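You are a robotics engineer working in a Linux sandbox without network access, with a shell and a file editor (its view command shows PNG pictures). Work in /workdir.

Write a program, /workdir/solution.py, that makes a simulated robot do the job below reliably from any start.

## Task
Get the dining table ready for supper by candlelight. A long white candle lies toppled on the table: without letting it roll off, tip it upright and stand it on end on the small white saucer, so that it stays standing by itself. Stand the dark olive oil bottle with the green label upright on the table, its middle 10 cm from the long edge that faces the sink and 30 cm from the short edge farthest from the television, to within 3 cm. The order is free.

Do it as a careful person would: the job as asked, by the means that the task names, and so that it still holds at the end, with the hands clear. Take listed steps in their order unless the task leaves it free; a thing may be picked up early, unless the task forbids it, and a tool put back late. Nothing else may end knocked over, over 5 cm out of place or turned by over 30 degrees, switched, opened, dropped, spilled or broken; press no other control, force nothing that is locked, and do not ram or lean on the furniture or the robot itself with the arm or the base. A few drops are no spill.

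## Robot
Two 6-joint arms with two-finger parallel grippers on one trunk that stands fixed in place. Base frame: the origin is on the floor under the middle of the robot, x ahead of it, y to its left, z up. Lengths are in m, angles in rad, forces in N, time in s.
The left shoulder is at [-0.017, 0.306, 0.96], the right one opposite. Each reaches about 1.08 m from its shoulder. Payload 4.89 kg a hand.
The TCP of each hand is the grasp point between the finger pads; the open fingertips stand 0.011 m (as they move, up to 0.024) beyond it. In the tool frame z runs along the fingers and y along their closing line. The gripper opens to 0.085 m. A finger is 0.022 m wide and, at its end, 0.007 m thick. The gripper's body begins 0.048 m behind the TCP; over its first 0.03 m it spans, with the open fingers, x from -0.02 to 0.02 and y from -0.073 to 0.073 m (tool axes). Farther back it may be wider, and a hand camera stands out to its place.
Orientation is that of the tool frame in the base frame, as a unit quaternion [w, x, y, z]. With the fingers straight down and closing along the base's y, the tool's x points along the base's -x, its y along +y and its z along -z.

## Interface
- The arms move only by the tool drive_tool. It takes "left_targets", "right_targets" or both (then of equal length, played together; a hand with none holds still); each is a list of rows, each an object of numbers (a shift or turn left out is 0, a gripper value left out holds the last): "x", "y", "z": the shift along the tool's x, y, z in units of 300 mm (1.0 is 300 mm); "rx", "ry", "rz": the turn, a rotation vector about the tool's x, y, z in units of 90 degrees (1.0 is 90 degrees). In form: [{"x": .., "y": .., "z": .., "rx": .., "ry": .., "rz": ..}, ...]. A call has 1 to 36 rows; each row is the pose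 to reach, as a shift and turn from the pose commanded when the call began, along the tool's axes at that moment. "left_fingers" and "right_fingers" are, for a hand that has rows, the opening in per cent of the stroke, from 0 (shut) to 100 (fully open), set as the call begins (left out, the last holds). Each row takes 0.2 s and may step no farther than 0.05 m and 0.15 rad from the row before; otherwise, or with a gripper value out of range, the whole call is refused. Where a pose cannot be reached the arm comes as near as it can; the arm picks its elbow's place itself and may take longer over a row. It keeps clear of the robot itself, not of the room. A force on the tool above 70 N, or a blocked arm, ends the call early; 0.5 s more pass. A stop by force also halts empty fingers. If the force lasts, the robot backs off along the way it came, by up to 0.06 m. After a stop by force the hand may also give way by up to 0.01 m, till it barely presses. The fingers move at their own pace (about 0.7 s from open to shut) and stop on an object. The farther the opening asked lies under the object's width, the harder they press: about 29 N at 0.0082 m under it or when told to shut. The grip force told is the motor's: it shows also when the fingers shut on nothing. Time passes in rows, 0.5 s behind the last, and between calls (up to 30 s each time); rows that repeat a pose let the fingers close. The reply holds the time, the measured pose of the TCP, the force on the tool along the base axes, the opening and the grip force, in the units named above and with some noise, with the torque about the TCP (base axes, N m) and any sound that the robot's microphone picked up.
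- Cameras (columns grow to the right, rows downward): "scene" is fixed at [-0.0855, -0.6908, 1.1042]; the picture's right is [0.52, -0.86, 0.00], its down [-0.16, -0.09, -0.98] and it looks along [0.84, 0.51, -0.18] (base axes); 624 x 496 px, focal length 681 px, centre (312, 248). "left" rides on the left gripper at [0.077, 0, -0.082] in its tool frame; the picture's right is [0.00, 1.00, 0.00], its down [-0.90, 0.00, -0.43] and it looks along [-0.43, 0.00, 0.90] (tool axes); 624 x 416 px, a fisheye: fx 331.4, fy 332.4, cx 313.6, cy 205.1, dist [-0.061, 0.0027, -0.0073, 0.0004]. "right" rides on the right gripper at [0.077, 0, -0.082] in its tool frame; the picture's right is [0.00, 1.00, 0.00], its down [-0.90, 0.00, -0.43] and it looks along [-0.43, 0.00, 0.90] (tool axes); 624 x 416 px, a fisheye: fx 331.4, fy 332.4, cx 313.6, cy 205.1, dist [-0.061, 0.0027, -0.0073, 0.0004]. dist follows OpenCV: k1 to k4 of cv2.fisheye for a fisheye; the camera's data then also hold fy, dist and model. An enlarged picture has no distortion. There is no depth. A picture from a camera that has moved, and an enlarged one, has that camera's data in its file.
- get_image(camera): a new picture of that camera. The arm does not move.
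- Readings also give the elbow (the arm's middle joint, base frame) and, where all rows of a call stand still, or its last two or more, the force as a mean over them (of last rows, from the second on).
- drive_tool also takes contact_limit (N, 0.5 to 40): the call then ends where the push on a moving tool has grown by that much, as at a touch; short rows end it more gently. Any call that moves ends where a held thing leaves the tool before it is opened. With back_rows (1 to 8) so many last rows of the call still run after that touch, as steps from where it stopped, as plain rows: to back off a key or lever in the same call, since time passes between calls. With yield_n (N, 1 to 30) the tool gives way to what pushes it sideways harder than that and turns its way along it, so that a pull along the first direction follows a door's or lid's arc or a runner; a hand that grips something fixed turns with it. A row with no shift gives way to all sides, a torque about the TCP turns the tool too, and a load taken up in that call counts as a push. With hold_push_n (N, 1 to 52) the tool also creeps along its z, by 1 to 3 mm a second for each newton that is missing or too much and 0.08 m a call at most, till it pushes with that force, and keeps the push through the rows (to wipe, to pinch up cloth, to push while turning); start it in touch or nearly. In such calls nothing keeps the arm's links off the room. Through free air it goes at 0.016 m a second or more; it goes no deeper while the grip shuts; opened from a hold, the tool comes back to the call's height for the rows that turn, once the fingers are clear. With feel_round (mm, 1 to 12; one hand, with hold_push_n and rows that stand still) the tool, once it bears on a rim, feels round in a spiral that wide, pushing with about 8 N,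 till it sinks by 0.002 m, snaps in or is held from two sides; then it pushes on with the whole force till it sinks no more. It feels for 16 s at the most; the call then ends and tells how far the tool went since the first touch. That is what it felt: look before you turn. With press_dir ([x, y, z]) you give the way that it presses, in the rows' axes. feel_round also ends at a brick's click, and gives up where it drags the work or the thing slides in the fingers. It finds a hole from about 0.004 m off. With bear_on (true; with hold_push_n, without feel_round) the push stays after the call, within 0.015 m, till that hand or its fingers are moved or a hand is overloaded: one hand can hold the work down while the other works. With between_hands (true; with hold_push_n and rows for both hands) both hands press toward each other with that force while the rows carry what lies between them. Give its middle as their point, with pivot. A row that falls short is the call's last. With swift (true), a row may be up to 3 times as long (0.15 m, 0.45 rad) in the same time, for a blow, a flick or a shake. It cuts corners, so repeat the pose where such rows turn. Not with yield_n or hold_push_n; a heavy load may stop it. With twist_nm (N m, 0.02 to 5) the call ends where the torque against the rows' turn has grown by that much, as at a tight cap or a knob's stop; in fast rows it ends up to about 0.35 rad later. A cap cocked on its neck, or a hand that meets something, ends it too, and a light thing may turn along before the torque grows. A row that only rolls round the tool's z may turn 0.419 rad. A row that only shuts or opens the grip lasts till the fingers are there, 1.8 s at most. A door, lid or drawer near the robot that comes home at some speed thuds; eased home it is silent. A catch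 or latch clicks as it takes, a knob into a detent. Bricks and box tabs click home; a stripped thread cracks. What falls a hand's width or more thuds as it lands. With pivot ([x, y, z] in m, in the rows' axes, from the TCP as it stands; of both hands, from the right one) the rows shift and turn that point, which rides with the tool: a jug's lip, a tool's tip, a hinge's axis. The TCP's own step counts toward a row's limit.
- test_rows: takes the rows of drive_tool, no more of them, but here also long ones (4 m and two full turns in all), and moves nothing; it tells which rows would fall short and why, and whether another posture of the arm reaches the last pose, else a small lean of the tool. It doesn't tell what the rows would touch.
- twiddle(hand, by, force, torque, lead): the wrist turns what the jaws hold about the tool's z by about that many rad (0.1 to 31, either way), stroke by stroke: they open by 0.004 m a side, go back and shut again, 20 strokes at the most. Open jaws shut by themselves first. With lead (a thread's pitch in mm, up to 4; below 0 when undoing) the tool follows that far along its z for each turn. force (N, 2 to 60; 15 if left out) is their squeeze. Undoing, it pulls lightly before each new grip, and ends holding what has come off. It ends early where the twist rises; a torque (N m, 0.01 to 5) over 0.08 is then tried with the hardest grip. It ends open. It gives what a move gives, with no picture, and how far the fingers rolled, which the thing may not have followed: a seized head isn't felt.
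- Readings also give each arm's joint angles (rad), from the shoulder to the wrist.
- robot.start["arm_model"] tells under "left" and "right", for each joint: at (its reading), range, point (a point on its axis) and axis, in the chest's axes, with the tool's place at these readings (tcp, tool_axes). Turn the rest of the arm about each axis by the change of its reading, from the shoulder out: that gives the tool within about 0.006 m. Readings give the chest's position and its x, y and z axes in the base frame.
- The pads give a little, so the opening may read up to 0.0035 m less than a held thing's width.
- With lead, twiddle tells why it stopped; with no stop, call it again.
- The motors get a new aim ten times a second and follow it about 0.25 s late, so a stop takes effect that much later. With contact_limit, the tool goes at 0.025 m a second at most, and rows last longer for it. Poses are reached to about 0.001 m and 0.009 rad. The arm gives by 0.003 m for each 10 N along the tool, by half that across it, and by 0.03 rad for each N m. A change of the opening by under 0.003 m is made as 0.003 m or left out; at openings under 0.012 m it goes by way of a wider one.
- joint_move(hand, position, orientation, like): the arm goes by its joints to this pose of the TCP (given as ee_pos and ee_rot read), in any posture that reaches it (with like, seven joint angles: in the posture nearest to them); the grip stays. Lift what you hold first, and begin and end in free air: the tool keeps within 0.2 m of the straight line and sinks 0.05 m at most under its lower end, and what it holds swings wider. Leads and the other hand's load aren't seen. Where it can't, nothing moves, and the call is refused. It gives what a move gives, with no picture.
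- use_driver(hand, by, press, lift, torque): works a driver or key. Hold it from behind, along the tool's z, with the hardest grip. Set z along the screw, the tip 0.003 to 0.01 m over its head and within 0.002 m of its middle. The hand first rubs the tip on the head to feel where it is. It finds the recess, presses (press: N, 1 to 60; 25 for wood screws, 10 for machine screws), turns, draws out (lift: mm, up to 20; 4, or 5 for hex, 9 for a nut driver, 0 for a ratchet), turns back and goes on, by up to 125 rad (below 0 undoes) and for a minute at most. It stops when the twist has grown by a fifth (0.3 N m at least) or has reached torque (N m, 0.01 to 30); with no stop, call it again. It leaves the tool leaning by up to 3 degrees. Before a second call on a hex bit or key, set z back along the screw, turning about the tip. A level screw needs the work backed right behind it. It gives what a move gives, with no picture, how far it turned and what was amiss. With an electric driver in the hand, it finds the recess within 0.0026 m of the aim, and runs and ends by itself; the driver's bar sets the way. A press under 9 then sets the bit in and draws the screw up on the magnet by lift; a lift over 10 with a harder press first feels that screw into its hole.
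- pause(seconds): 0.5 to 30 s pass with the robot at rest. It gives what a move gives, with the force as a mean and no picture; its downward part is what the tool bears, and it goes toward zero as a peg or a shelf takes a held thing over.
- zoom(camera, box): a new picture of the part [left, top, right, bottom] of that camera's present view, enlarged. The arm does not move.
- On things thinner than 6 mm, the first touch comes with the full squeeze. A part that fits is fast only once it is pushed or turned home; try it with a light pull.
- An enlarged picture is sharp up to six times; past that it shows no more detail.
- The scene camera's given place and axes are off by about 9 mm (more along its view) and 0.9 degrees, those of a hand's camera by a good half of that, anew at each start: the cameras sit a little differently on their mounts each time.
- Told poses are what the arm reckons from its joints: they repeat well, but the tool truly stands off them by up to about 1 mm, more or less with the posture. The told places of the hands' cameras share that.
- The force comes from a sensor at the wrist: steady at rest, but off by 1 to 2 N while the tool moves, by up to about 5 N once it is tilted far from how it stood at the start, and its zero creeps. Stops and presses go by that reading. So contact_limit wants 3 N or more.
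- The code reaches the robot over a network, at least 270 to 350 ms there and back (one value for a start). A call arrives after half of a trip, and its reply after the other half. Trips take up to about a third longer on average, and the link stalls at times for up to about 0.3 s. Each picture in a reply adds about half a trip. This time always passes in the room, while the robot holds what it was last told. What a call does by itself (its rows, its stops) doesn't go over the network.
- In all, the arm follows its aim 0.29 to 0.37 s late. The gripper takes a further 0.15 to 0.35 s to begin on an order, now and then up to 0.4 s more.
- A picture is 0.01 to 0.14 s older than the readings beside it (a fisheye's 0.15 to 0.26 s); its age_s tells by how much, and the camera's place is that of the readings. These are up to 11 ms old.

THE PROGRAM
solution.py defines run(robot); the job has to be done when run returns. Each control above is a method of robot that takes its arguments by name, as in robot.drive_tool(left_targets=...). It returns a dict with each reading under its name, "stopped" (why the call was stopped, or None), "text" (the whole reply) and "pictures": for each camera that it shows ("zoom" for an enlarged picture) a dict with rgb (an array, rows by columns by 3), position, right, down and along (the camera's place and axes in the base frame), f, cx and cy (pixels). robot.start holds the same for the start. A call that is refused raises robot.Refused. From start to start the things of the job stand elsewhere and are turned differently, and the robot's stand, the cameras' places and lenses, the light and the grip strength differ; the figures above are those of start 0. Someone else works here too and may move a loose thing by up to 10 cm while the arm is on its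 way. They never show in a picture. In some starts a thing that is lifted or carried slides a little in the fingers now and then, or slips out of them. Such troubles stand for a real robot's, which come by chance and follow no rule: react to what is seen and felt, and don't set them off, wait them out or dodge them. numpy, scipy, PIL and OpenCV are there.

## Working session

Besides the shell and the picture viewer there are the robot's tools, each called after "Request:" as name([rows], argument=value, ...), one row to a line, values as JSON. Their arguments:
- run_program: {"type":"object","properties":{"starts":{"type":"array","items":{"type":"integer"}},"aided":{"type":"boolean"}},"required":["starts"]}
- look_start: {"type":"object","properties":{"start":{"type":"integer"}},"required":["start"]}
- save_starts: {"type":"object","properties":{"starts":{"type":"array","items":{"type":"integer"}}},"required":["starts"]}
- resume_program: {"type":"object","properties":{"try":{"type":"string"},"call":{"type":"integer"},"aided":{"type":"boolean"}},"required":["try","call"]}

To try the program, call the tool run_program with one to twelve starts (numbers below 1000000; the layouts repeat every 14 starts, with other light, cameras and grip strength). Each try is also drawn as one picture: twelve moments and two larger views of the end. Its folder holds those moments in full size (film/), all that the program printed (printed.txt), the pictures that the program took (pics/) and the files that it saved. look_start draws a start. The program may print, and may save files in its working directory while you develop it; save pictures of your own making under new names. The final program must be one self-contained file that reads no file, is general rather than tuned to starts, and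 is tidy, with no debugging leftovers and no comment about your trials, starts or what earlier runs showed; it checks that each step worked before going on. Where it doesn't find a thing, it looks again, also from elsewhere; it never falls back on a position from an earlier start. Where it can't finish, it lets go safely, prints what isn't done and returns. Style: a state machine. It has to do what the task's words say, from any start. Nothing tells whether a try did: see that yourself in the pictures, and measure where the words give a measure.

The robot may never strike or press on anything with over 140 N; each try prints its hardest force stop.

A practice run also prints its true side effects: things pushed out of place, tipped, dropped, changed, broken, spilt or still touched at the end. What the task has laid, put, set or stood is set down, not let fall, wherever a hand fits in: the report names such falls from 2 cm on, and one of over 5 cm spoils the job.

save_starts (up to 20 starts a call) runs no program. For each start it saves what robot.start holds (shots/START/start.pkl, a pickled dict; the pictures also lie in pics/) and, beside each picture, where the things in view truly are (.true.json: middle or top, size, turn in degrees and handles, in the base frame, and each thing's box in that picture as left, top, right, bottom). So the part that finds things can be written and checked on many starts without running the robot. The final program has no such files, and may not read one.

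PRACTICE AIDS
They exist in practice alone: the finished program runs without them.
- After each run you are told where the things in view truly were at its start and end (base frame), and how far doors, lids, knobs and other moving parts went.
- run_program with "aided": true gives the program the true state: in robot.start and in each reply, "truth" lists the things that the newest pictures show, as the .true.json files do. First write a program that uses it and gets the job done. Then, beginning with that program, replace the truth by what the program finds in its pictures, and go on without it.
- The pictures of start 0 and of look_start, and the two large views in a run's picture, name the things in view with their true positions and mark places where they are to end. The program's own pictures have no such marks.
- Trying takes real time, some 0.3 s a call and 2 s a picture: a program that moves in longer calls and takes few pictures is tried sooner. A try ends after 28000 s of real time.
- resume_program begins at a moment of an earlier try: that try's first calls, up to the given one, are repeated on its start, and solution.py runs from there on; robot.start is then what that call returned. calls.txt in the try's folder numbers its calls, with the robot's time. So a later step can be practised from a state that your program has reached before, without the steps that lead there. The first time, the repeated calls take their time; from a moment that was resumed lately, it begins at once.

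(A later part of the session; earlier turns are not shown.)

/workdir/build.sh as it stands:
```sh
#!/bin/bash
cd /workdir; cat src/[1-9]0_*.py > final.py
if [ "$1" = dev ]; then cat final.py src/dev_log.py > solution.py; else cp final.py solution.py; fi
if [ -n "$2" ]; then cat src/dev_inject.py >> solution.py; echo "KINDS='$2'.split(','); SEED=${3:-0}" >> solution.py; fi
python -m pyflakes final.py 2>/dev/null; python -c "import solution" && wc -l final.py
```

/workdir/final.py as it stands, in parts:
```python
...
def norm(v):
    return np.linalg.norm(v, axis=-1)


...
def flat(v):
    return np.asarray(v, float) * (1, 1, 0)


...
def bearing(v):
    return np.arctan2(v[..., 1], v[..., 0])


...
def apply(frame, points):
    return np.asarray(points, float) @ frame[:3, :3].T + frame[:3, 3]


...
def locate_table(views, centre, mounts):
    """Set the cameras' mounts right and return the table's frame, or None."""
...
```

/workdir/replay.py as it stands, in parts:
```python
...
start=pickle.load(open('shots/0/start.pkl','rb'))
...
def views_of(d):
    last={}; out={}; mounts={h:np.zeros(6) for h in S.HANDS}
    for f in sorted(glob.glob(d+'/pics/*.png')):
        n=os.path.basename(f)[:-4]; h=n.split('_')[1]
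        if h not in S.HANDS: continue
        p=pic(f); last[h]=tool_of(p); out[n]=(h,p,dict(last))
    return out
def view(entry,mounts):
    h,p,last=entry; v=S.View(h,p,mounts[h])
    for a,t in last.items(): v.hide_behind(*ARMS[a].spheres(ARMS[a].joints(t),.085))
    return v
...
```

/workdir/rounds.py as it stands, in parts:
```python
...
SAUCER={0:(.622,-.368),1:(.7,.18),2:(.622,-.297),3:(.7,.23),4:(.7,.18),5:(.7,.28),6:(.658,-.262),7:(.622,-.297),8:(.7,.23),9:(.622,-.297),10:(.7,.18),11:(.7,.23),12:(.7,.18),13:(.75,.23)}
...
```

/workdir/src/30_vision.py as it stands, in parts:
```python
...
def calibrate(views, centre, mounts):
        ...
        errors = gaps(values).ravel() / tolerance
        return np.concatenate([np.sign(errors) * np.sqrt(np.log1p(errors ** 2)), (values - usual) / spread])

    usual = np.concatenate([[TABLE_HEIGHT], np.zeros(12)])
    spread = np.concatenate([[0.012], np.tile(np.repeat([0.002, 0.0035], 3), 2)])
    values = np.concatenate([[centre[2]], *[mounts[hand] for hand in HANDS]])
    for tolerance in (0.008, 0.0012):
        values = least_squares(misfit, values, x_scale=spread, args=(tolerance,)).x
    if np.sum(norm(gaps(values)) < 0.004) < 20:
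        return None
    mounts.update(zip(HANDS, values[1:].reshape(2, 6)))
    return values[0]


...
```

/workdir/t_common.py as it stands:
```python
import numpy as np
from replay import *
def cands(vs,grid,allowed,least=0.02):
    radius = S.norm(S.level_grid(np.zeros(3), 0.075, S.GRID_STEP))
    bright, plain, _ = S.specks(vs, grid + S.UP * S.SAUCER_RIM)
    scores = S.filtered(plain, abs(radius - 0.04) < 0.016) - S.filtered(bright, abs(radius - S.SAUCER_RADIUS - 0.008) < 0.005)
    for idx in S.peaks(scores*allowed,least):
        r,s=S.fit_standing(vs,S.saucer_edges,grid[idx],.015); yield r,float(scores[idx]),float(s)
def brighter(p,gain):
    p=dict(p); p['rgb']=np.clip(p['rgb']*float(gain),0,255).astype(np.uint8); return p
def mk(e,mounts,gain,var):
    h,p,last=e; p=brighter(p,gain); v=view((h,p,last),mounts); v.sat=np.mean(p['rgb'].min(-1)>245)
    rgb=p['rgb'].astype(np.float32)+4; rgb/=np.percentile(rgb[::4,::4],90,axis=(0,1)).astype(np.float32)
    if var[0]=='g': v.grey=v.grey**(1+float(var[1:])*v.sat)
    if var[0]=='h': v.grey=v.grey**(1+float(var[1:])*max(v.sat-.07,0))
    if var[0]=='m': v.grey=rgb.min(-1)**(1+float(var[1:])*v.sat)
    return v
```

View /workdir/pics/ends.png

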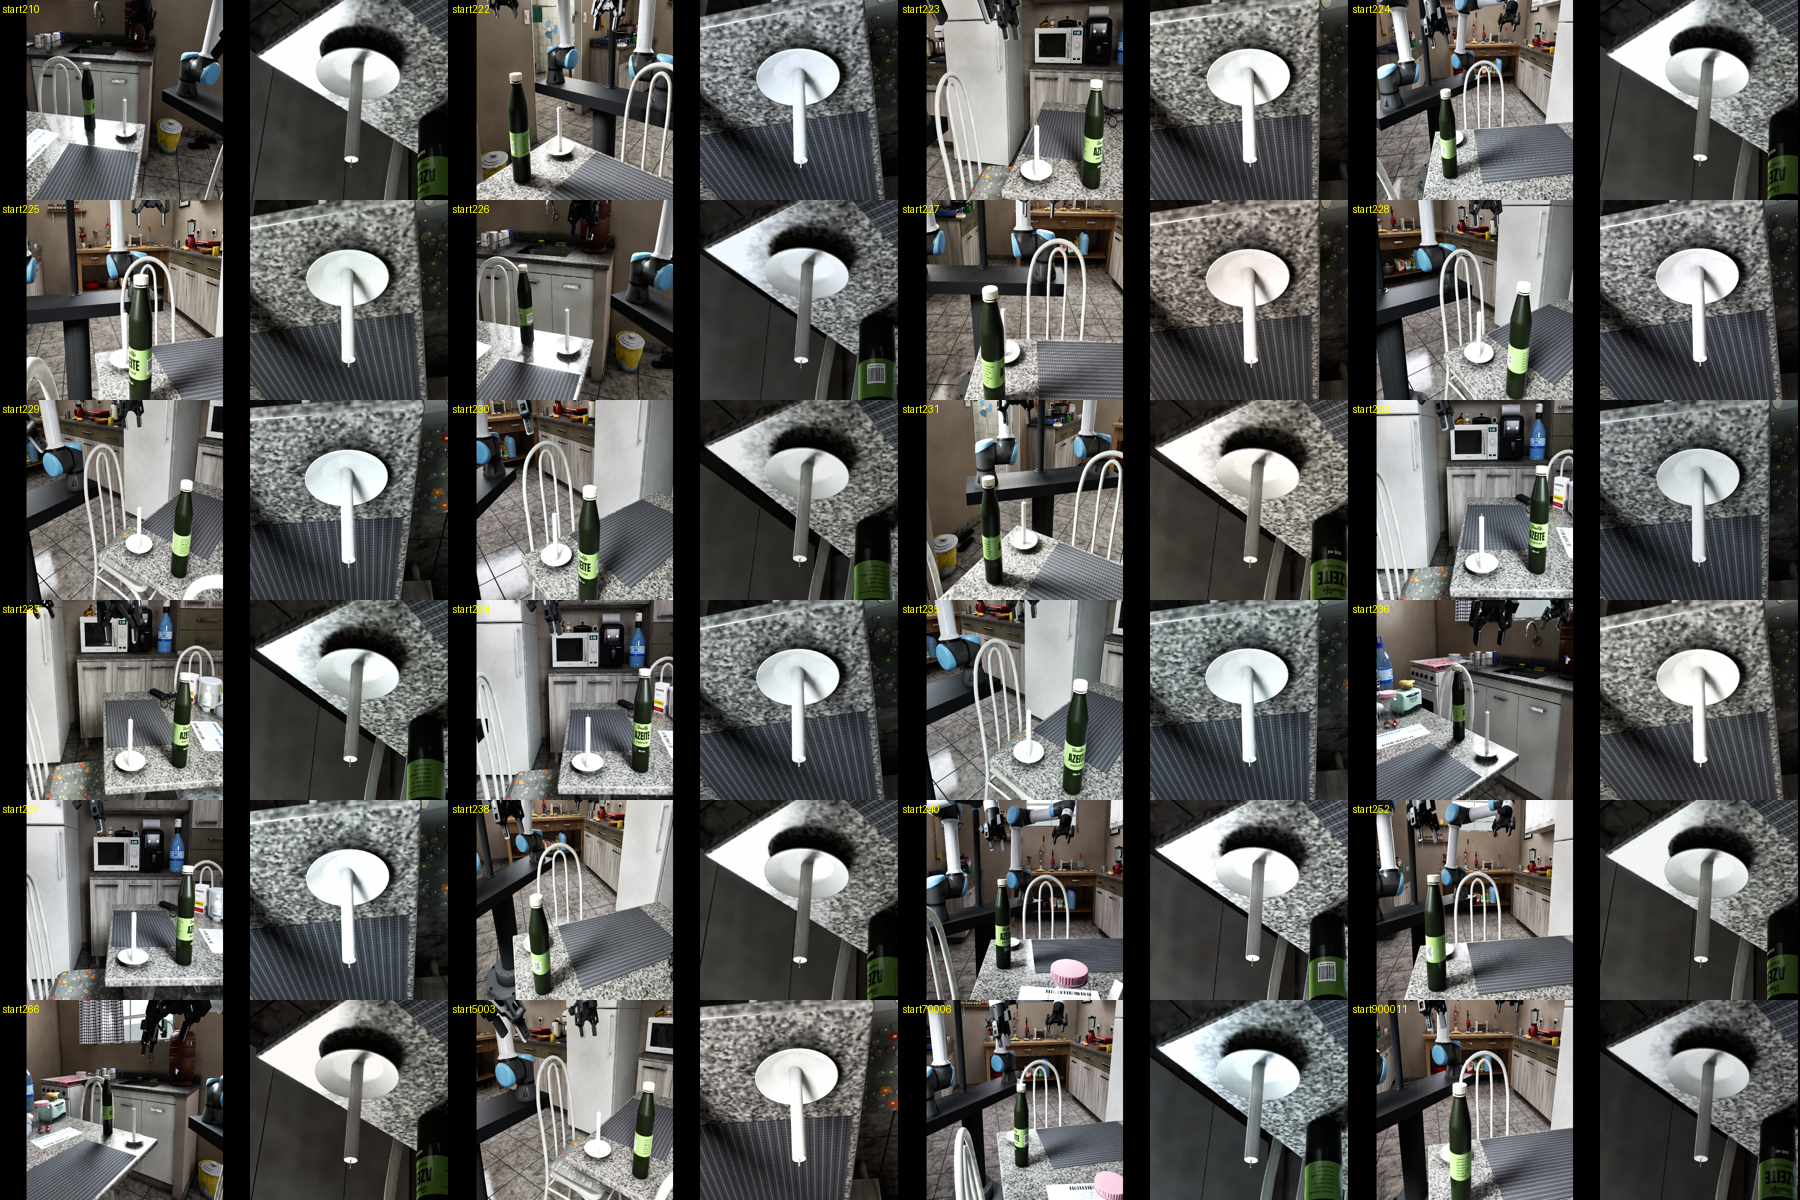

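```bash
cd /workdir && cat > t_corner.py <<'EOF'
import sys, numpy as np
from replay import *
from t_common import brighter
orig={n:getattr(S,n) for n in ('calibrate','find_table','fit_table','matches')}
note=[]
def wrap(n):
    def f(*a,**k):
        r=orig[n](*a,**k); note.append(len(r) if n=='matches' else f"{n}:{'no' if r is None else 'ok'}"); return r
    setattr(S,n,f)
for n in orig: wrap(n)
for d in sys.argv[1:]:
    E=views_of('runs/'+d); names=[n for n in E if int(n[:3])>0]
    for gain in (1,1.2):
        for k,mid in ((2,(.8,0)),(4,(.85,.2)),(6,(.85,-.2))):
            m={h:np.zeros(6) for h in S.HANDS}; note.clear()
            t=S.locate_table([view((E[n][0],brighter(E[n][1],gain),E[n][2]),m) for n in names[:k]],np.array([*mid,.76]),m)
            print(d,gain,k,'ties',sum(x for x in note if isinstance(x,int)),[x for x in note if isinstance(x,str)],None if t is None else (t[:3,3].round(3),np.degrees(S.bearing(t[:3,0])).round(1)),flush=True)
EOF
(python t_corner.py 019_start240 018_start210 > /tmp/a.txt 2>&1 &  python t_corner.py 019_start70006 > /tmp/b.txt 2>&1; wait); cat /tmp/a.txt /tmp/b.txt
```

```text
019_start240 1 2 ties 45 ['calibrate:ok', 'find_table:ok', 'fit_table:no'] None
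019_start240 1 4 ties 177 ['calibrate:ok', 'find_table:ok', 'fit_table:no'] None
019_start240 1 6 ties 1155 ['calibrate:ok', 'find_table:ok', 'fit_table:ok'] (array([ 0.475, -0.3  ,  0.759]), np.float64(-45.0))
019_start240 1.2 2 ties 33 ['calibrate:ok', 'find_table:ok', 'fit_table:ok'] (array([ 0.599, -0.17 ,  0.763]), np.float64(-44.3))
019_start240 1.2 4 ties 161 ['calibrate:ok', 'find_table:ok', 'fit_table:no'] None
019_start240 1.2 6 ties 969 ['calibrate:ok', 'find_table:ok', 'fit_table:ok'] (array([ 0.476, -0.302,  0.76 ]), np.float64(-45.0))
018_start210 1 2 ties 25 ['calibrate:ok', 'find_table:ok', 'fit_table:no'] None
018_start210 1 4 ties 151 ['calibrate:ok', 'find_table:ok', 'fit_table:no'] None
018_start210 1 6 ties 1023 ['calibrate:ok', 'find_table:ok', 'fit_table:ok'] (array([ 0.468, -0.37 ,  0.765]), np.float64(-45.1))
018_start210 1.2 2 ties 16 ['calibrate:no'] None
018_start210 1.2 4 ties 141 ['calibrate:ok', 'find_table:ok', 'fit_table:no'] None
018_start210 1.2 6 ties 725 ['calibrate:ok', 'find_table:ok', 'fit_table:no'] None
019_start70006 1 2 ties 53 ['calibrate:ok', 'find_table:ok', 'fit_table:no'] None
019_start70006 1 4 ties 193 ['calibrate:ok', 'find_table:ok', 'fit_table:no'] None
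019_start70006 1 6 ties 1341 ['calibrate:ok', 'find_table:ok', 'fit_table:ok'] (array([ 0.512, -0.268,  0.755]), np.float64(-45.0))
019_start70006 1.2 2 ties 30 ['calibrate:ok', 'find_table:ok', 'fit_table:ok'] (array([ 0.632, -0.138,  0.767]), np.float64(-44.9))
019_start70006 1.2 4 ties 170 ['calibrate:ok', 'find_table:ok', 'fit_table:no'] None
019_start70006 1.2 6 ties 1048 ['calibrate:ok', 'find_table:ok', 'fit_table:ok'] (array([ 0.512, -0.268,  0.755]), np.float64(-45.0))
```

```bash
cd /workdir && cat > t_corner2.py <<'EOF'
import sys, re, glob, numpy as np
from replay import *
from t_common import brighter
from rounds import SAUCER
orig=S.matches; note=[]
def f(*a,**k):
    r=orig(*a,**k); note.append(len(r)); return r
S.matches=f
for d in sorted(sum((glob.glob(f'runs/{a}_start*') for a in sys.argv[1:]),[])):
    E=views_of(d); names=[n for n in E if int(n[:3])>0]; n=int(re.search(r'start(\d+)',d).group(1)); s=np.array([*SAUCER[n%14],.76]); o=[]
    for gain in (1,1.2):
        m={h:np.zeros(6) for h in S.HANDS}; note.clear()
        t=S.locate_table([view((E[k][0],brighter(E[k][1],gain),E[k][2]),m) for k in names[:2]],np.array([.8,0,.76]),m)
        o.append('%d:%s'%(sum(note),'-' if t is None else '%.0f'%(1000*S.norm(S.flat(S.apply(t,(.102,.103,0))-s)))))
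    print('45' if s[1]<0 else '0',' '.join(o),flush=True)
EOF
(python t_corner2.py 014 015 > /tmp/a.txt 2>&1 &  python t_corner2.py 017 018 019 > /tmp/b.txt 2>&1; wait); echo "45:"; cat /tmp/a.txt /tmp/b.txt | grep '^45' | cut -d' ' -f2- | tr ' ' '\n' | sort -n | tr '\n' ' '; echo; echo "0:";  cat /tmp/a.txt /tmp/b.txt | grep '^0' | cut -d' ' -f2- | tr ' ' '\n' | sort -n | tr '\n' ' '
```

```text
45:
16:- 18:- 25:- 27:- 30:172 33:178 43:2 43:2 43:7 44:10 45:- 45:- 45:- 45:8 46:- 47:7 47:7 48:10 50:3 50:3 51:12 52:12 53:- 53:3 53:4 56:5 57:2 59:- 59:3 59:4 60:2 60:8 61:- 61:1 61:7 61:9 62:1 62:4 62:4 62:6 62:9 64:7 65:2 65:8 66:5 66:6 68:8 69:2 71:4 73:4 73:5 76:5 
0:
33:- 54:6 56:8 57:10 57:5 57:6 57:8 57:9 65:5 66:12 66:2 67:11 68:2 70:2 70:2 71:5 71:9 71:9 72:4 72:6 72:7 73:3 73:5 74:10 74:5 75:1 76:10 76:10 76:6 78:10 78:5 79:2 79:4 79:5 80:11 80:2 80:6 81:2 81:6 82:11 82:4 82:6 82:8 83:2 83:3 83:4 83:5 83:7 83:7 83:7 84:12 84:5 84:6 84:7 85:1 85:3 85:4 85:6 86:2 86:4 87:11 87:5 87:5 89:3 90:2 91:2 91:3 91:6 
```

```bash
cd /workdir && cp solution.py solution_v18.py && sed -i 's/if np.sum(norm(gaps(values)) < 0.004) < 20:/if np.sum(norm(gaps(values)) < 0.004) < 40:/' src/30_vision.py && ./build.sh && diff solution_v18.py solution.py; md5sum solution.py
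```

```text
1569 final.py
574c574
<     if np.sum(norm(gaps(values)) < 0.004) < 20:
---
>     if np.sum(norm(gaps(values)) < 0.004) < 40:
cd253932745f18732f48861089df5fdb  solution.py
```

Request:
run_program(starts=[308,309,310,311,312,313,314,315,316,317,318,319])

```text
start 308: the program ran to its end; ended at 262 s after 121 calls; force stops 0; side effects: none; picture: runs/020_start308/film.png
truly, at the start (base frame, m): candle middle [0.728, -0.417, 0.769], turned -135.0 degrees; saucer top [0.622, -0.368, 0.764], turned -135.0 degrees; olive oil bottle middle [1.031, -0.165, 0.905], turned -114.0 degrees; dining table top [1.28, -0.516, 0.76], turned -135.0 degrees; saucer middle [0.622, -0.368, 0.771], turned -135.0 degrees
truly, at the end (base frame, m): candle middle [0.621, -0.366, 0.839], turned 106.0 degrees; saucer top [0.622, -0.368, 0.764], turned -135.0 degrees; olive oil bottle middle [0.756, -0.511, 0.904], turned -111.0 degrees; dining table top [1.28, -0.516, 0.76], turned -135.0 degrees; olive oil bottle lid middle [0.756, -0.511, 1.043], turned -111.0 degrees; saucer middle [0.622, -0.368, 0.771], turned -135.0 degrees
truly, parts that move: remote volume down button slides from 0 (shut) to 2 (open) mm: -0 at the start, -0 to -0 on the way, -0 at the end; remote volume up button slides from 0 (shut) to 2 (open) mm: -0 at the start, -0 to -0 on the way, -0 at the end
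Done: standing the candle on the saucer
Done: standing the bottle in its place

start 309: the program ran to its end; ended at 233 s after 117 calls; force stops 0; side effects: none; picture: runs/020_start309/film.png
truly, at the start (base frame, m): candle middle [0.81, 0.22, 0.769], turned -90.0 degrees; saucer top [0.7, 0.18, 0.764], turned -90.0 degrees; olive oil bottle middle [0.782, 0.412, 0.905], turned 66.0 degrees; olive oil bottle lid middle [0.782, 0.412, 1.044], turned 66.0 degrees; saucer middle [0.7, 0.18, 0.771], turned -90.0 degrees
truly, at the end (base frame, m): candle middle [0.7, 0.18, 0.839], turned -55.0 degrees; saucer top [0.7, 0.18, 0.764], turned -90.0 degrees; olive oil bottle middle [0.896, 0.177, 0.904], turned 16.0 degrees; dining table top [1.27, 0.54, 0.76], turned -90.0 degrees; olive oil bottle lid middle [0.896, 0.177, 1.043], turned 16.0 degrees; saucer middle [0.7, 0.18, 0.771], turned -90.0 degrees
Done: standing the candle on the saucer
Done: standing the bottle in its place

start 310: the program ran to its end; ended at 253 s after 118 calls; force stops 0; side effects: none; picture: runs/020_start310/film.png
truly, at the start (base frame, m): candle middle [0.728, -0.346, 0.769], turned -135.0 degrees; saucer top [0.622, -0.297, 0.764], turned -135.0 degrees; olive oil bottle middle [0.92, -0.136, 0.905], turned 81.0 degrees; dining table top [1.28, -0.445, 0.76], turned -135.0 degrees; olive oil bottle lid middle [0.92, -0.136, 1.044], turned 81.0 degrees; saucer middle [0.622, -0.297, 0.771], turned -135.0 degrees
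truly, at the end (base frame, m): candle middle [0.621, -0.297, 0.839], turned -132.0 degrees; saucer top [0.622, -0.297, 0.764], turned -135.0 degrees; olive oil bottle middle [0.758, -0.441, 0.904], turned 81.0 degrees; dining table top [1.28, -0.445, 0.76], turned -135.0 degrees; olive oil bottle lid middle [0.758, -0.441, 1.043], turned 81.0 degrees; saucer middle [0.622, -0.297, 0.771], turned -135.0 degrees
Done: standing the candle on the saucer
Done: standing the bottle in its place

start 311: the program ran to its end; ended at 283 s after 141 calls; force stops 0; side effects: none; picture: runs/020_start311/film.png
truly, at the start (base frame, m): candle middle [0.81, 0.27, 0.769], turned -90.0 degrees; saucer top [0.7, 0.23, 0.764], turned -90.0 degrees; olive oil bottle middle [0.852, 0.473, 0.905], turned -119.0 degrees
truly, at the end (base frame, m): candle middle [0.701, 0.23, 0.839], turned 35.0 degrees; saucer top [0.7, 0.23, 0.764], turned -90.0 degrees; olive oil bottle middle [0.898, 0.228, 0.904], turned -170.0 degrees; dining table top [1.27, 0.59, 0.76], turned -90.0 degrees; olive oil bottle lid middle [0.898, 0.228, 1.043], turned -170.0 degrees; saucer middle [0.7, 0.23, 0.771], turned -90.0 degrees
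the bottle has slid in the fingers
the bottle has slid in the fingers
Done: standing the candle on the saucer
Done: standing the bottle in its place

start 312: the program ran to its end; ended at 244 s after 117 calls; force stops 0; side effects: none; picture: runs/020_start312/film.png
truly, at the start (base frame, m): candle middle [0.81, 0.22, 0.769], turned -90.0 degrees; saucer top [0.7, 0.18, 0.764], turned -90.0 degrees; olive oil bottle middle [0.776, 0.506, 0.905], turned -51.0 degrees; dining table top [1.27, 0.54, 0.76], turned -90.0 degrees; olive oil bottle lid middle [0.776, 0.506, 1.044], turned -51.0 degrees
truly, at the end (base frame, m): candle middle [0.7, 0.179, 0.839], turned -18.0 degrees; saucer top [0.7, 0.18, 0.764], turned -90.0 degrees; olive oil bottle middle [0.895, 0.176, 0.904], turned -133.0 degrees; dining table top [1.27, 0.54, 0.76], turned -90.0 degrees; olive oil bottle lid middle [0.895, 0.176, 1.043], turned -133.0 degrees; saucer middle [0.7, 0.18, 0.771], turned -90.0 degrees
Done: standing the candle on the saucer
Done: standing the bottle in its place

start 313: the program ran to its end; ended at 245 s after 114 calls; force stops 0; side effects: none; picture: runs/020_start313/film.png
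truly, at the start (base frame, m): candle middle [0.81, 0.32, 0.769], turned -90.0 degrees; saucer top [0.7, 0.28, 0.764], turned -90.0 degrees; olive oil bottle middle [0.854, 0.458, 0.905], turned -148.0 degrees; dining table top [1.27, 0.64, 0.76], turned -90.0 degrees; olive oil bottle lid middle [0.854, 0.461, 1.045], turned -148.0 degrees
truly, at the end (base frame, m): candle middle [0.701, 0.281, 0.839], turned 69.0 degrees; saucer top [0.7, 0.28, 0.764], turned -90.0 degrees; olive oil bottle middle [0.896, 0.279, 0.904], turned -177.0 degrees; dining table top [1.27, 0.64, 0.76], turned -90.0 degrees; olive oil bottle lid middle [0.896, 0.279, 1.043], turned -177.0 degrees; saucer middle [0.7, 0.28, 0.771], turned -90.0 degrees
Done: standing the candle on the saucer
Done: standing the bottle in its place

start 314: the program ran to its end; ended at 280 s after 130 calls; force stops 0; side effects: none; picture: runs/020_start314/film.png
truly, at the start (base frame, m): candle middle [0.764, -0.311, 0.769], turned -135.0 degrees; saucer top [0.658, -0.262, 0.764], turned -135.0 degrees; olive oil bottle middle [0.965, -0.159, 0.905], turned -38.0 degrees; saucer middle [0.658, -0.262, 0.771], turned -135.0 degrees; olive oil bottle lid middle [0.965, -0.159, 1.044], turned -38.0 degrees
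truly, at the end (base frame, m): candle middle [0.657, -0.262, 0.839], turned -177.0 degrees; saucer top [0.658, -0.262, 0.764], turned -135.0 degrees; olive oil bottle middle [0.792, -0.406, 0.904], turned -33.0 degrees; dining table top [1.315, -0.41, 0.76], turned -135.0 degrees; olive oil bottle lid middle [0.792, -0.406, 1.043], turned -33.0 degrees; saucer middle [0.658, -0.262, 0.771], turned -135.0 degrees
the bottle has slid in the fingers
Done: standing the candle on the saucer
Done: standing the bottle in its place

start 315: the program ran to its end; ended at 241 s after 118 calls; force stops 0; side effects: none; picture: runs/020_start315/film.png
truly, at the start (base frame, m): candle middle [0.728, -0.346, 0.769], turned -135.0 degrees; saucer top [0.622, -0.297, 0.764], turned -135.0 degrees; olive oil bottle middle [0.924, -0.21, 0.905], turned 178.0 degrees; saucer middle [0.622, -0.297, 0.771], turned -135.0 degrees; olive oil bottle lid middle [0.924, -0.21, 1.044], turned 178.0 degrees
truly, at the end (base frame, m): candle middle [0.621, -0.297, 0.839], turned -140.0 degrees; saucer top [0.622, -0.297, 0.764], turned -135.0 degrees; olive oil bottle middle [0.76, -0.44, 0.904], turned 179.0 degrees; dining table top [1.28, -0.445, 0.76], turned -135.0 degrees; olive oil bottle lid middle [0.76, -0.44, 1.043], turned 179.0 degrees; saucer middle [0.622, -0.297, 0.771], turned -135.0 degrees
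Done: standing the candle on the saucer
Done: standing the bottle in its place

start 316: the program ran to its end; ended at 245 s after 117 calls; force stops 0; side effects: none; picture: runs/020_start316/film.png
truly, at the start (base frame, m): candle middle [0.81, 0.27, 0.769], turned -90.0 degrees; saucer top [0.7, 0.23, 0.764], turned -90.0 degrees; olive oil bottle middle [0.849, 0.489, 0.905], turned 31.0 degrees; olive oil bottle lid middle [0.849, 0.489, 1.044], turned 31.0 degrees; saucer middle [0.7, 0.23, 0.771], turned -90.0 degrees
truly, at the end (base frame, m): candle middle [0.7, 0.229, 0.839], turned -130.0 degrees; saucer top [0.7, 0.23, 0.764], turned -90.0 degrees; olive oil bottle middle [0.894, 0.226, 0.904], turned -28.0 degrees; dining table top [1.27, 0.59, 0.76], turned -90.0 degrees; olive oil bottle lid middle [0.894, 0.226, 1.043], turned -28.0 degrees; saucer middle [0.7, 0.23, 0.771], turned -90.0 degrees
Done: standing the candle on the saucer
Done: standing the bottle in its place

start 317: the program ran to its end; ended at 249 s after 115 calls; force stops 0; side effects: none; picture: runs/020_start317/film.png
truly, at the start (base frame, m): candle middle [0.728, -0.346, 0.769], turned -135.0 degrees; saucer top [0.622, -0.297, 0.764], turned -135.0 degrees; olive oil bottle middle [0.881, -0.278, 0.905], turned -12.0 degrees; dining table top [1.28, -0.445, 0.76], turned -135.0 degrees; saucer middle [0.622, -0.297, 0.771], turned -135.0 degrees; olive oil bottle lid middle [0.882, -0.277, 1.045], turned -12.0 degrees
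truly, at the end (base frame, m): candle middle [0.621, -0.297, 0.839], turned -161.0 degrees; saucer top [0.622, -0.297, 0.764], turned -135.0 degrees; olive oil bottle middle [0.757, -0.442, 0.904], turned -21.0 degrees; dining table top [1.28, -0.445, 0.76], turned -135.0 degrees; olive oil bottle lid middle [0.757, -0.442, 1.043], turned -21.0 degrees; saucer middle [0.622, -0.297, 0.771], turned -135.0 degrees
Done: standing the candle on the saucer
Done: standing the bottle in its place

start 318: the program ran to its end; ended at 229 s after 114 calls; force stops 0; side effects: none; picture: runs/020_start318/film.png
truly, at the start (base frame, m): candle middle [0.81, 0.22, 0.769], turned -90.0 degrees; saucer top [0.7, 0.18, 0.764], turned -90.0 degrees; olive oil bottle middle [0.839, 0.378, 0.905], turned 31.0 degrees; olive oil bottle lid middle [0.839, 0.379, 1.045], turned 31.0 degrees
truly, at the end (base frame, m): candle middle [0.701, 0.179, 0.839], turned -34.0 degrees; saucer top [0.7, 0.18, 0.764], turned -90.0 degrees; olive oil bottle middle [0.896, 0.177, 0.904], turned -9.0 degrees; dining table top [1.27, 0.54, 0.76], turned -90.0 degrees; olive oil bottle lid middle [0.896, 0.177, 1.043], turned -9.0 degrees; saucer middle [0.7, 0.18, 0.771], turned -90.0 degrees
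Done: standing the candle on the saucer
Done: standing the bottle in its place

start 319: the program ran to its end; ended at 244 s after 117 calls; force stops 0; side effects: none; picture: runs/020_start319/film.png
truly, at the start (base frame, m): candle middle [0.81, 0.27, 0.769], turned -90.0 degrees; saucer top [0.7, 0.23, 0.764], turned -90.0 degrees; olive oil bottle middle [0.795, 0.52, 0.905], turned 119.0 degrees; olive oil bottle lid middle [0.795, 0.52, 1.044], turned 119.0 degrees; saucer middle [0.7, 0.23, 0.771], turned -90.0 degrees; woven place mat middle [0.785, 0.62, 0.761], its own corners [[0.61, 0.885, 0.761], [0.61, 0.355, 0.761], [0.96, 0.355, 0.761], [0.96, 0.885, 0.761]], 100% lying open
truly, at the end (base frame, m): candle middle [0.7, 0.229, 0.839], turned -114.0 degrees; saucer top [0.7, 0.23, 0.764], turned -90.0 degrees; olive oil bottle middle [0.897, 0.227, 0.904], turned 59.0 degrees; dining table top [1.27, 0.59, 0.76], turned -90.0 degrees; olive oil bottle lid middle [0.897, 0.227, 1.043], turned 59.0 degrees; saucer middle [0.7, 0.23, 0.771], turned -90.0 degrees
Done: standing the candle on the saucer
Done: standing the bottle in its place
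```

Request:
run_program(starts=[320,321,322,324,328,329,331,336,4001,4002,4003,4004])

```text
start 320: the program ran to its end; ended at 279 s after 137 calls; force stops 0; side effects: none; picture: runs/021_start320/film.png
truly, at the start (base frame, m): candle middle [0.81, 0.22, 0.769], turned -90.0 degrees; saucer top [0.7, 0.18, 0.764], turned -90.0 degrees; olive oil bottle middle [0.863, 0.498, 0.905], turned -22.0 degrees; olive oil bottle lid middle [0.863, 0.497, 1.044], turned -22.0 degrees; saucer middle [0.7, 0.18, 0.771], turned -90.0 degrees
truly, at the end (base frame, m): candle middle [0.701, 0.18, 0.839], turned -7.0 degrees; saucer top [0.7, 0.18, 0.764], turned -90.0 degrees; olive oil bottle middle [0.896, 0.176, 0.904], turned -30.0 degrees; olive oil bottle lid middle [0.896, 0.176, 1.043], turned -31.0 degrees; saucer middle [0.7, 0.18, 0.771], turned -90.0 degrees
the bottle has slid in the fingers
Done: standing the candle on the saucer
Done: standing the bottle in its place

start 321: the program ran to its end; ended at 248 s after 118 calls; force stops 0; side effects: none; picture: runs/021_start321/film.png
truly, at the start (base frame, m): candle middle [0.86, 0.27, 0.769], turned -90.0 degrees; saucer top [0.75, 0.23, 0.764], turned -90.0 degrees; olive oil bottle middle [0.939, 0.402, 0.905], turned 64.0 degrees
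truly, at the end (base frame, m): candle middle [0.75, 0.231, 0.839], turned 126.0 degrees; saucer top [0.75, 0.23, 0.764], turned -90.0 degrees; olive oil bottle middle [0.946, 0.226, 0.904], turned 53.0 degrees; dining table top [1.32, 0.59, 0.76], turned -90.0 degrees; olive oil bottle lid middle [0.946, 0.226, 1.043], turned 53.0 degrees; saucer middle [0.75, 0.23, 0.771], turned -90.0 degrees
Done: standing the candle on the saucer
Done: standing the bottle in its place

start 322: the program ran to its end; ended at 260 s after 121 calls; force stops 0; side effects: none; picture: runs/021_start322/film.png
truly, at the start (base frame, m): candle middle [0.728, -0.417, 0.769], turned -135.0 degrees; saucer top [0.622, -0.368, 0.764], turned -135.0 degrees; olive oil bottle middle [1.031, -0.165, 0.905], turned -114.0 degrees; dining table top [1.28, -0.516, 0.76], turned -135.0 degrees; saucer middle [0.622, -0.368, 0.771], turned -135.0 degrees
truly, at the end (base frame, m): candle middle [0.622, -0.367, 0.839], turned 130.0 degrees; saucer top [0.622, -0.368, 0.764], turned -135.0 degrees; olive oil bottle middle [0.758, -0.513, 0.904], turned -113.0 degrees; dining table top [1.28, -0.516, 0.76], turned -135.0 degrees; olive oil bottle lid middle [0.758, -0.513, 1.043], turned -113.0 degrees; saucer middle [0.622, -0.368, 0.771], turned -135.0 degrees
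truly, parts that move: remote volume down button slides from 0 (shut) to 2 (open) mm: -0 at the start, -0 to -0 on the way, -0 at the end; remote volume up button slides from 0 (shut) to 2 (open) mm: -0 at the start, -0 to -0 on the way, -0 at the end
Done: standing the candle on the saucer
Done: standing the bottle in its place

start 324: the program ran to its end; ended at 256 s after 118 calls; force stops 0; side effects: none; picture: runs/021_start324/film.png
truly, at the start (base frame, m): candle middle [0.728, -0.346, 0.769], turned -135.0 degrees; saucer top [0.622, -0.297, 0.764], turned -135.0 degrees; olive oil bottle middle [0.92, -0.136, 0.905], turned 81.0 degrees; olive oil bottle lid middle [0.92, -0.136, 1.044], turned 81.0 degrees; saucer middle [0.622, -0.297, 0.771], turned -135.0 degrees
truly, at the end (base frame, m): candle middle [0.621, -0.298, 0.839], turned -52.0 degrees; saucer top [0.622, -0.297, 0.764], turned -135.0 degrees; olive oil bottle middle [0.76, -0.442, 0.904], turned 81.0 degrees; dining table top [1.28, -0.445, 0.76], turned -135.0 degrees; olive oil bottle lid middle [0.76, -0.442, 1.043], turned 81.0 degrees; saucer middle [0.622, -0.297, 0.771], turned -135.0 degrees
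Done: standing the candle on the saucer
Done: standing the bottle in its place

start 328: the program ran to its end; ended at 248 s after 118 calls; force stops 0; side effects: none; picture: runs/021_start328/film.png
truly, at the start (base frame, m): candle middle [0.764, -0.311, 0.769], turned -135.0 degrees; saucer top [0.658, -0.262, 0.764], turned -135.0 degrees; olive oil bottle middle [0.965, -0.159, 0.905], turned -38.0 degrees; saucer middle [0.658, -0.262, 0.771], turned -135.0 degrees
truly, at the end (base frame, m): candle middle [0.657, -0.262, 0.839], turned 109.0 degrees; saucer top [0.658, -0.262, 0.764], turned -135.0 degrees; olive oil bottle middle [0.793, -0.407, 0.904], turned -38.0 degrees; dining table top [1.315, -0.41, 0.76], turned -135.0 degrees; olive oil bottle lid middle [0.793, -0.407, 1.043], turned -38.0 degrees; saucer middle [0.658, -0.262, 0.771], turned -135.0 degrees
Done: standing the candle on the saucer
Done: standing the bottle in its place

start 329: the program ran to its end; ended at 244 s after 118 calls; force stops 0; side effects: none; picture: runs/021_start329/film.png
truly, at the start (base frame, m): candle middle [0.728, -0.346, 0.769], turned -135.0 degrees; saucer top [0.622, -0.297, 0.764], turned -135.0 degrees; olive oil bottle middle [0.924, -0.21, 0.905], turned 178.0 degrees; saucer middle [0.622, -0.297, 0.771], turned -135.0 degrees
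truly, at the end (base frame, m): candle middle [0.623, -0.297, 0.839], turned -142.0 degrees; saucer top [0.622, -0.297, 0.764], turned -135.0 degrees; olive oil bottle middle [0.76, -0.441, 0.904], turned 178.0 degrees; dining table top [1.28, -0.445, 0.76], turned -135.0 degrees; olive oil bottle lid middle [0.76, -0.441, 1.043], turned 178.0 degrees; saucer middle [0.622, -0.297, 0.771], turned -135.0 degrees
Done: standing the candle on the saucer
Done: standing the bottle in its place

start 331: the program ran to its end; ended at 240 s after 115 calls; force stops 0; side effects: none; picture: runs/021_start331/film.png
truly, at the start (base frame, m): candle middle [0.728, -0.346, 0.769], turned -135.0 degrees; saucer top [0.622, -0.297, 0.764], turned -135.0 degrees; olive oil bottle middle [0.881, -0.278, 0.905], turned -12.0 degrees; dining table top [1.28, -0.445, 0.76], turned -135.0 degrees; olive oil bottle lid middle [0.882, -0.277, 1.045], turned -12.0 degrees; saucer middle [0.622, -0.297, 0.771], turned -135.0 degrees
truly, at the end (base frame, m): candle middle [0.621, -0.297, 0.839], turned 165.0 degrees; saucer top [0.622, -0.297, 0.764], turned -135.0 degrees; olive oil bottle middle [0.758, -0.441, 0.904], turned -22.0 degrees; dining table top [1.28, -0.445, 0.76], turned -135.0 degrees; olive oil bottle lid middle [0.758, -0.441, 1.043], turned -22.0 degrees; saucer middle [0.622, -0.297, 0.771], turned -135.0 degrees
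Done: standing the candle on the saucer
Done: standing the bottle in its place

start 336: the program ran to its end; ended at 273 s after 129 calls; force stops 0; side effects: none; picture: runs/021_start336/film.png
truly, at the start (base frame, m): candle middle [0.728, -0.417, 0.769], turned -135.0 degrees; saucer top [0.622, -0.368, 0.764], turned -135.0 degrees; olive oil bottle middle [1.031, -0.165, 0.905], turned -114.0 degrees; dining table top [1.28, -0.516, 0.76], turned -135.0 degrees
truly, at the end (base frame, m): candle middle [0.622, -0.368, 0.839], turned 92.0 degrees; saucer top [0.622, -0.368, 0.764], turned -135.0 degrees; olive oil bottle middle [0.756, -0.512, 0.904], turned -112.0 degrees; dining table top [1.28, -0.516, 0.76], turned -135.0 degrees; olive oil bottle lid middle [0.756, -0.512, 1.043], turned -112.0 degrees; saucer middle [0.622, -0.368, 0.771], turned -135.0 degrees
truly, parts that move: remote volume down button slides from 0 (shut) to 2 (open) mm: -0 at the start, -0 to -0 on the way, -0 at the end; remote volume up button slides from 0 (shut) to 2 (open) mm: -0 at the start, -0 to -0 on the way, -0 at the end
Done: standing the candle on the saucer
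Done: standing the bottle in its place

start 4001: the program ran to its end; ended at 239 s after 117 calls; force stops 0; side effects: none; picture: runs/021_start4001/film.png
truly, at the start (base frame, m): candle middle [0.81, 0.27, 0.769], turned -90.0 degrees; saucer top [0.7, 0.23, 0.764], turned -90.0 degrees; olive oil bottle middle [0.795, 0.52, 0.905], turned 119.0 degrees; saucer middle [0.7, 0.23, 0.771], turned -90.0 degrees; olive oil bottle lid middle [0.795, 0.52, 1.044], turned 119.0 degrees
truly, at the end (base frame, m): candle middle [0.699, 0.23, 0.839], turned -150.0 degrees; saucer top [0.7, 0.23, 0.764], turned -90.0 degrees; olive oil bottle middle [0.897, 0.226, 0.904], turned 59.0 degrees; dining table top [1.27, 0.59, 0.76], turned -90.0 degrees; olive oil bottle lid middle [0.897, 0.226, 1.043], turned 59.0 degrees; saucer middle [0.7, 0.23, 0.771], turned -90.0 degrees
Done: standing the candle on the saucer
Done: standing the bottle in its place

start 4002: the program ran to its end; ended at 252 s after 118 calls; force stops 0; side effects: none; picture: runs/021_start4002/film.png
truly, at the start (base frame, m): candle middle [0.81, 0.22, 0.769], turned -90.0 degrees; saucer top [0.7, 0.18, 0.764], turned -90.0 degrees; olive oil bottle middle [0.863, 0.498, 0.905], turned -22.0 degrees
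truly, at the end (base frame, m): candle middle [0.7, 0.179, 0.839], turned 99.0 degrees; saucer top [0.7, 0.18, 0.764], turned -90.0 degrees; olive oil bottle middle [0.895, 0.174, 0.904], turned -32.0 degrees; dining table top [1.27, 0.54, 0.76], turned -90.0 degrees; olive oil bottle lid middle [0.895, 0.174, 1.043], turned -32.0 degrees; saucer middle [0.7, 0.18, 0.771], turned -90.0 degrees
Done: standing the candle on the saucer
Done: standing the bottle in its place

start 4003: the program ran to its end; ended at 231 s after 114 calls; force stops 0; side effects: none; picture: runs/021_start4003/film.png
truly, at the start (base frame, m): candle middle [0.86, 0.27, 0.769], turned -90.0 degrees; saucer top [0.75, 0.23, 0.764], turned -90.0 degrees; olive oil bottle middle [0.939, 0.402, 0.905], turned 64.0 degrees; dining table top [1.32, 0.59, 0.76], turned -90.0 degrees; olive oil bottle lid middle [0.94, 0.404, 1.045], turned 64.0 degrees
truly, at the end (base frame, m): candle middle [0.75, 0.23, 0.839], turned -10.0 degrees; saucer top [0.75, 0.23, 0.764], turned -90.0 degrees; olive oil bottle middle [0.943, 0.225, 0.904], turned 53.0 degrees; dining table top [1.32, 0.59, 0.76], turned -90.0 degrees; olive oil bottle lid middle [0.943, 0.225, 1.043], turned 53.0 degrees; saucer middle [0.75, 0.23, 0.771], turned -90.0 degrees
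Done: standing the candle on the saucer
Done: standing the bottle in its place

start 4004: the program ran to its end; ended at 266 s after 121 calls; force stops 0; side effects: none; picture: runs/021_start4004/film.png
truly, at the start (base frame, m): candle middle [0.728, -0.417, 0.769], turned -135.0 degrees; saucer top [0.622, -0.368, 0.764], turned -135.0 degrees; olive oil bottle middle [1.031, -0.165, 0.905], turned -114.0 degrees; dining table top [1.28, -0.516, 0.76], turned -135.0 degrees; saucer middle [0.622, -0.368, 0.771], turned -135.0 degrees
truly, at the end (base frame, m): candle middle [0.622, -0.368, 0.839], turned 18.0 degrees; saucer top [0.622, -0.368, 0.764], turned -135.0 degrees; olive oil bottle middle [0.758, -0.512, 0.904], turned -111.0 degrees; dining table top [1.28, -0.516, 0.76], turned -135.0 degrees; olive oil bottle lid middle [0.758, -0.512, 1.043], turned -111.0 degrees; saucer middle [0.622, -0.368, 0.771], turned -135.0 degrees
truly, parts that move: remote volume down button slides from 0 (shut) to 2 (open) mm: -0 at the start, -0 to -0 on the way, -0 at the end; remote volume up button slides from 0 (shut) to 2 (open) mm: -0 at the start, -0 to -0 on the way, -0 at the end
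Done: standing the candle on the saucer
Done: standing the bottle in its place
```

```bash
cd /workdir && md5sum solution.py && cat endsheet2.py && ls
```

```text
cd253932745f18732f48861089df5fdb  solution.py
import sys, glob, os
from PIL import Image, ImageDraw
runs = sorted(glob.glob("runs/018_start*")+glob.glob("runs/019_start*"))
sheet=Image.new("RGB",(4*450,6*200))
for i,d in enumerate(runs):
    ims=[Image.open(sorted(glob.glob(d+p))[-1]).convert("RGB") for p in ("/film/*.png","/pics/*_zoom.png")]
    x=450*(i%4); y=200*(i//4)
    sheet.paste(ims[0].resize((250,200)),(x,y)); sheet.paste(ims[1].resize((198,200)),(x+250,y))
    ImageDraw.Draw(sheet).text((x+3,y+3),os.path.basename(d)[4:],fill=(255,255,0))
sheet.save("pics/ends.png")
arch.py
build.sh
cal.pkl
cset.pkl
endsheet.py
endsheet2.py
final.py
hset.pkl
margins.py
mkset.py
moved.py
o1.txt
o2.txt
ov.py
pics
r0.txt
r1.txt
rep.sh
replay.py
rounds.py
runs
sheet.py
shots
slips.py
solution.py
solution_v14.py
solution_v17.py
solution_v18.py
src
src_bak1
src_bak2
start0
t1.py
t2.py
t3.py
t_c.py
t_c2.py
t_cal.py
t_common.py
t_corner.py
t_corner2.py
t_drop.py
t_end.py
t_h.py
t_h2.py
t_hist.py
t_kin.py
t_over.py
t_over2.py
t_plan.py
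t_rand.py
t_res.py
t_saucer.py
t_self.py
t_tab.py
t_tab2.py
t_tab3.py
t_why.py
tr.py
tri.py
tv.py
vox.py
```

```bash
cd /workdir && sed -i 's/018_/020_/; s/019_/021_/' endsheet2.py && python endsheet2.py && ls runs | grep -E '^02[01]' | wc -l
```

```text
24
```

View /workdir/pics/ends.png

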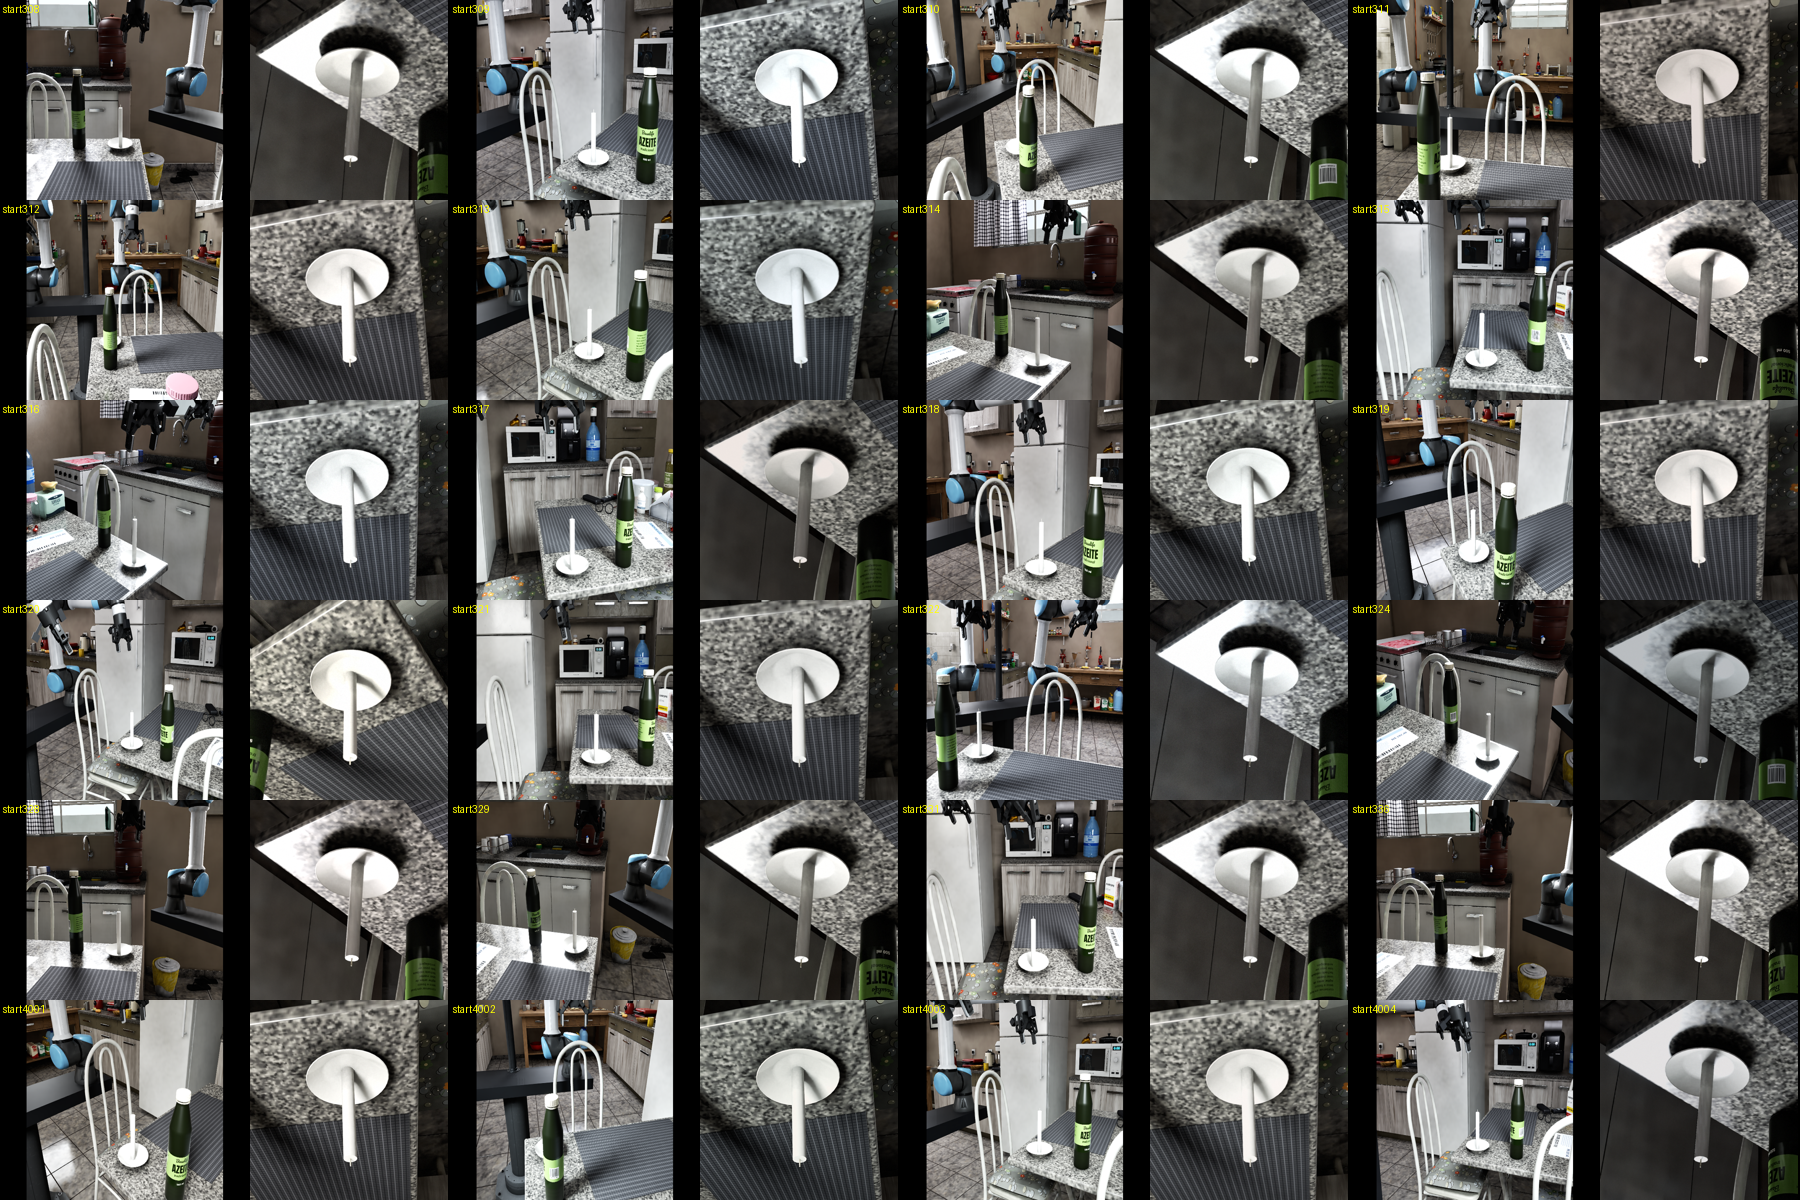

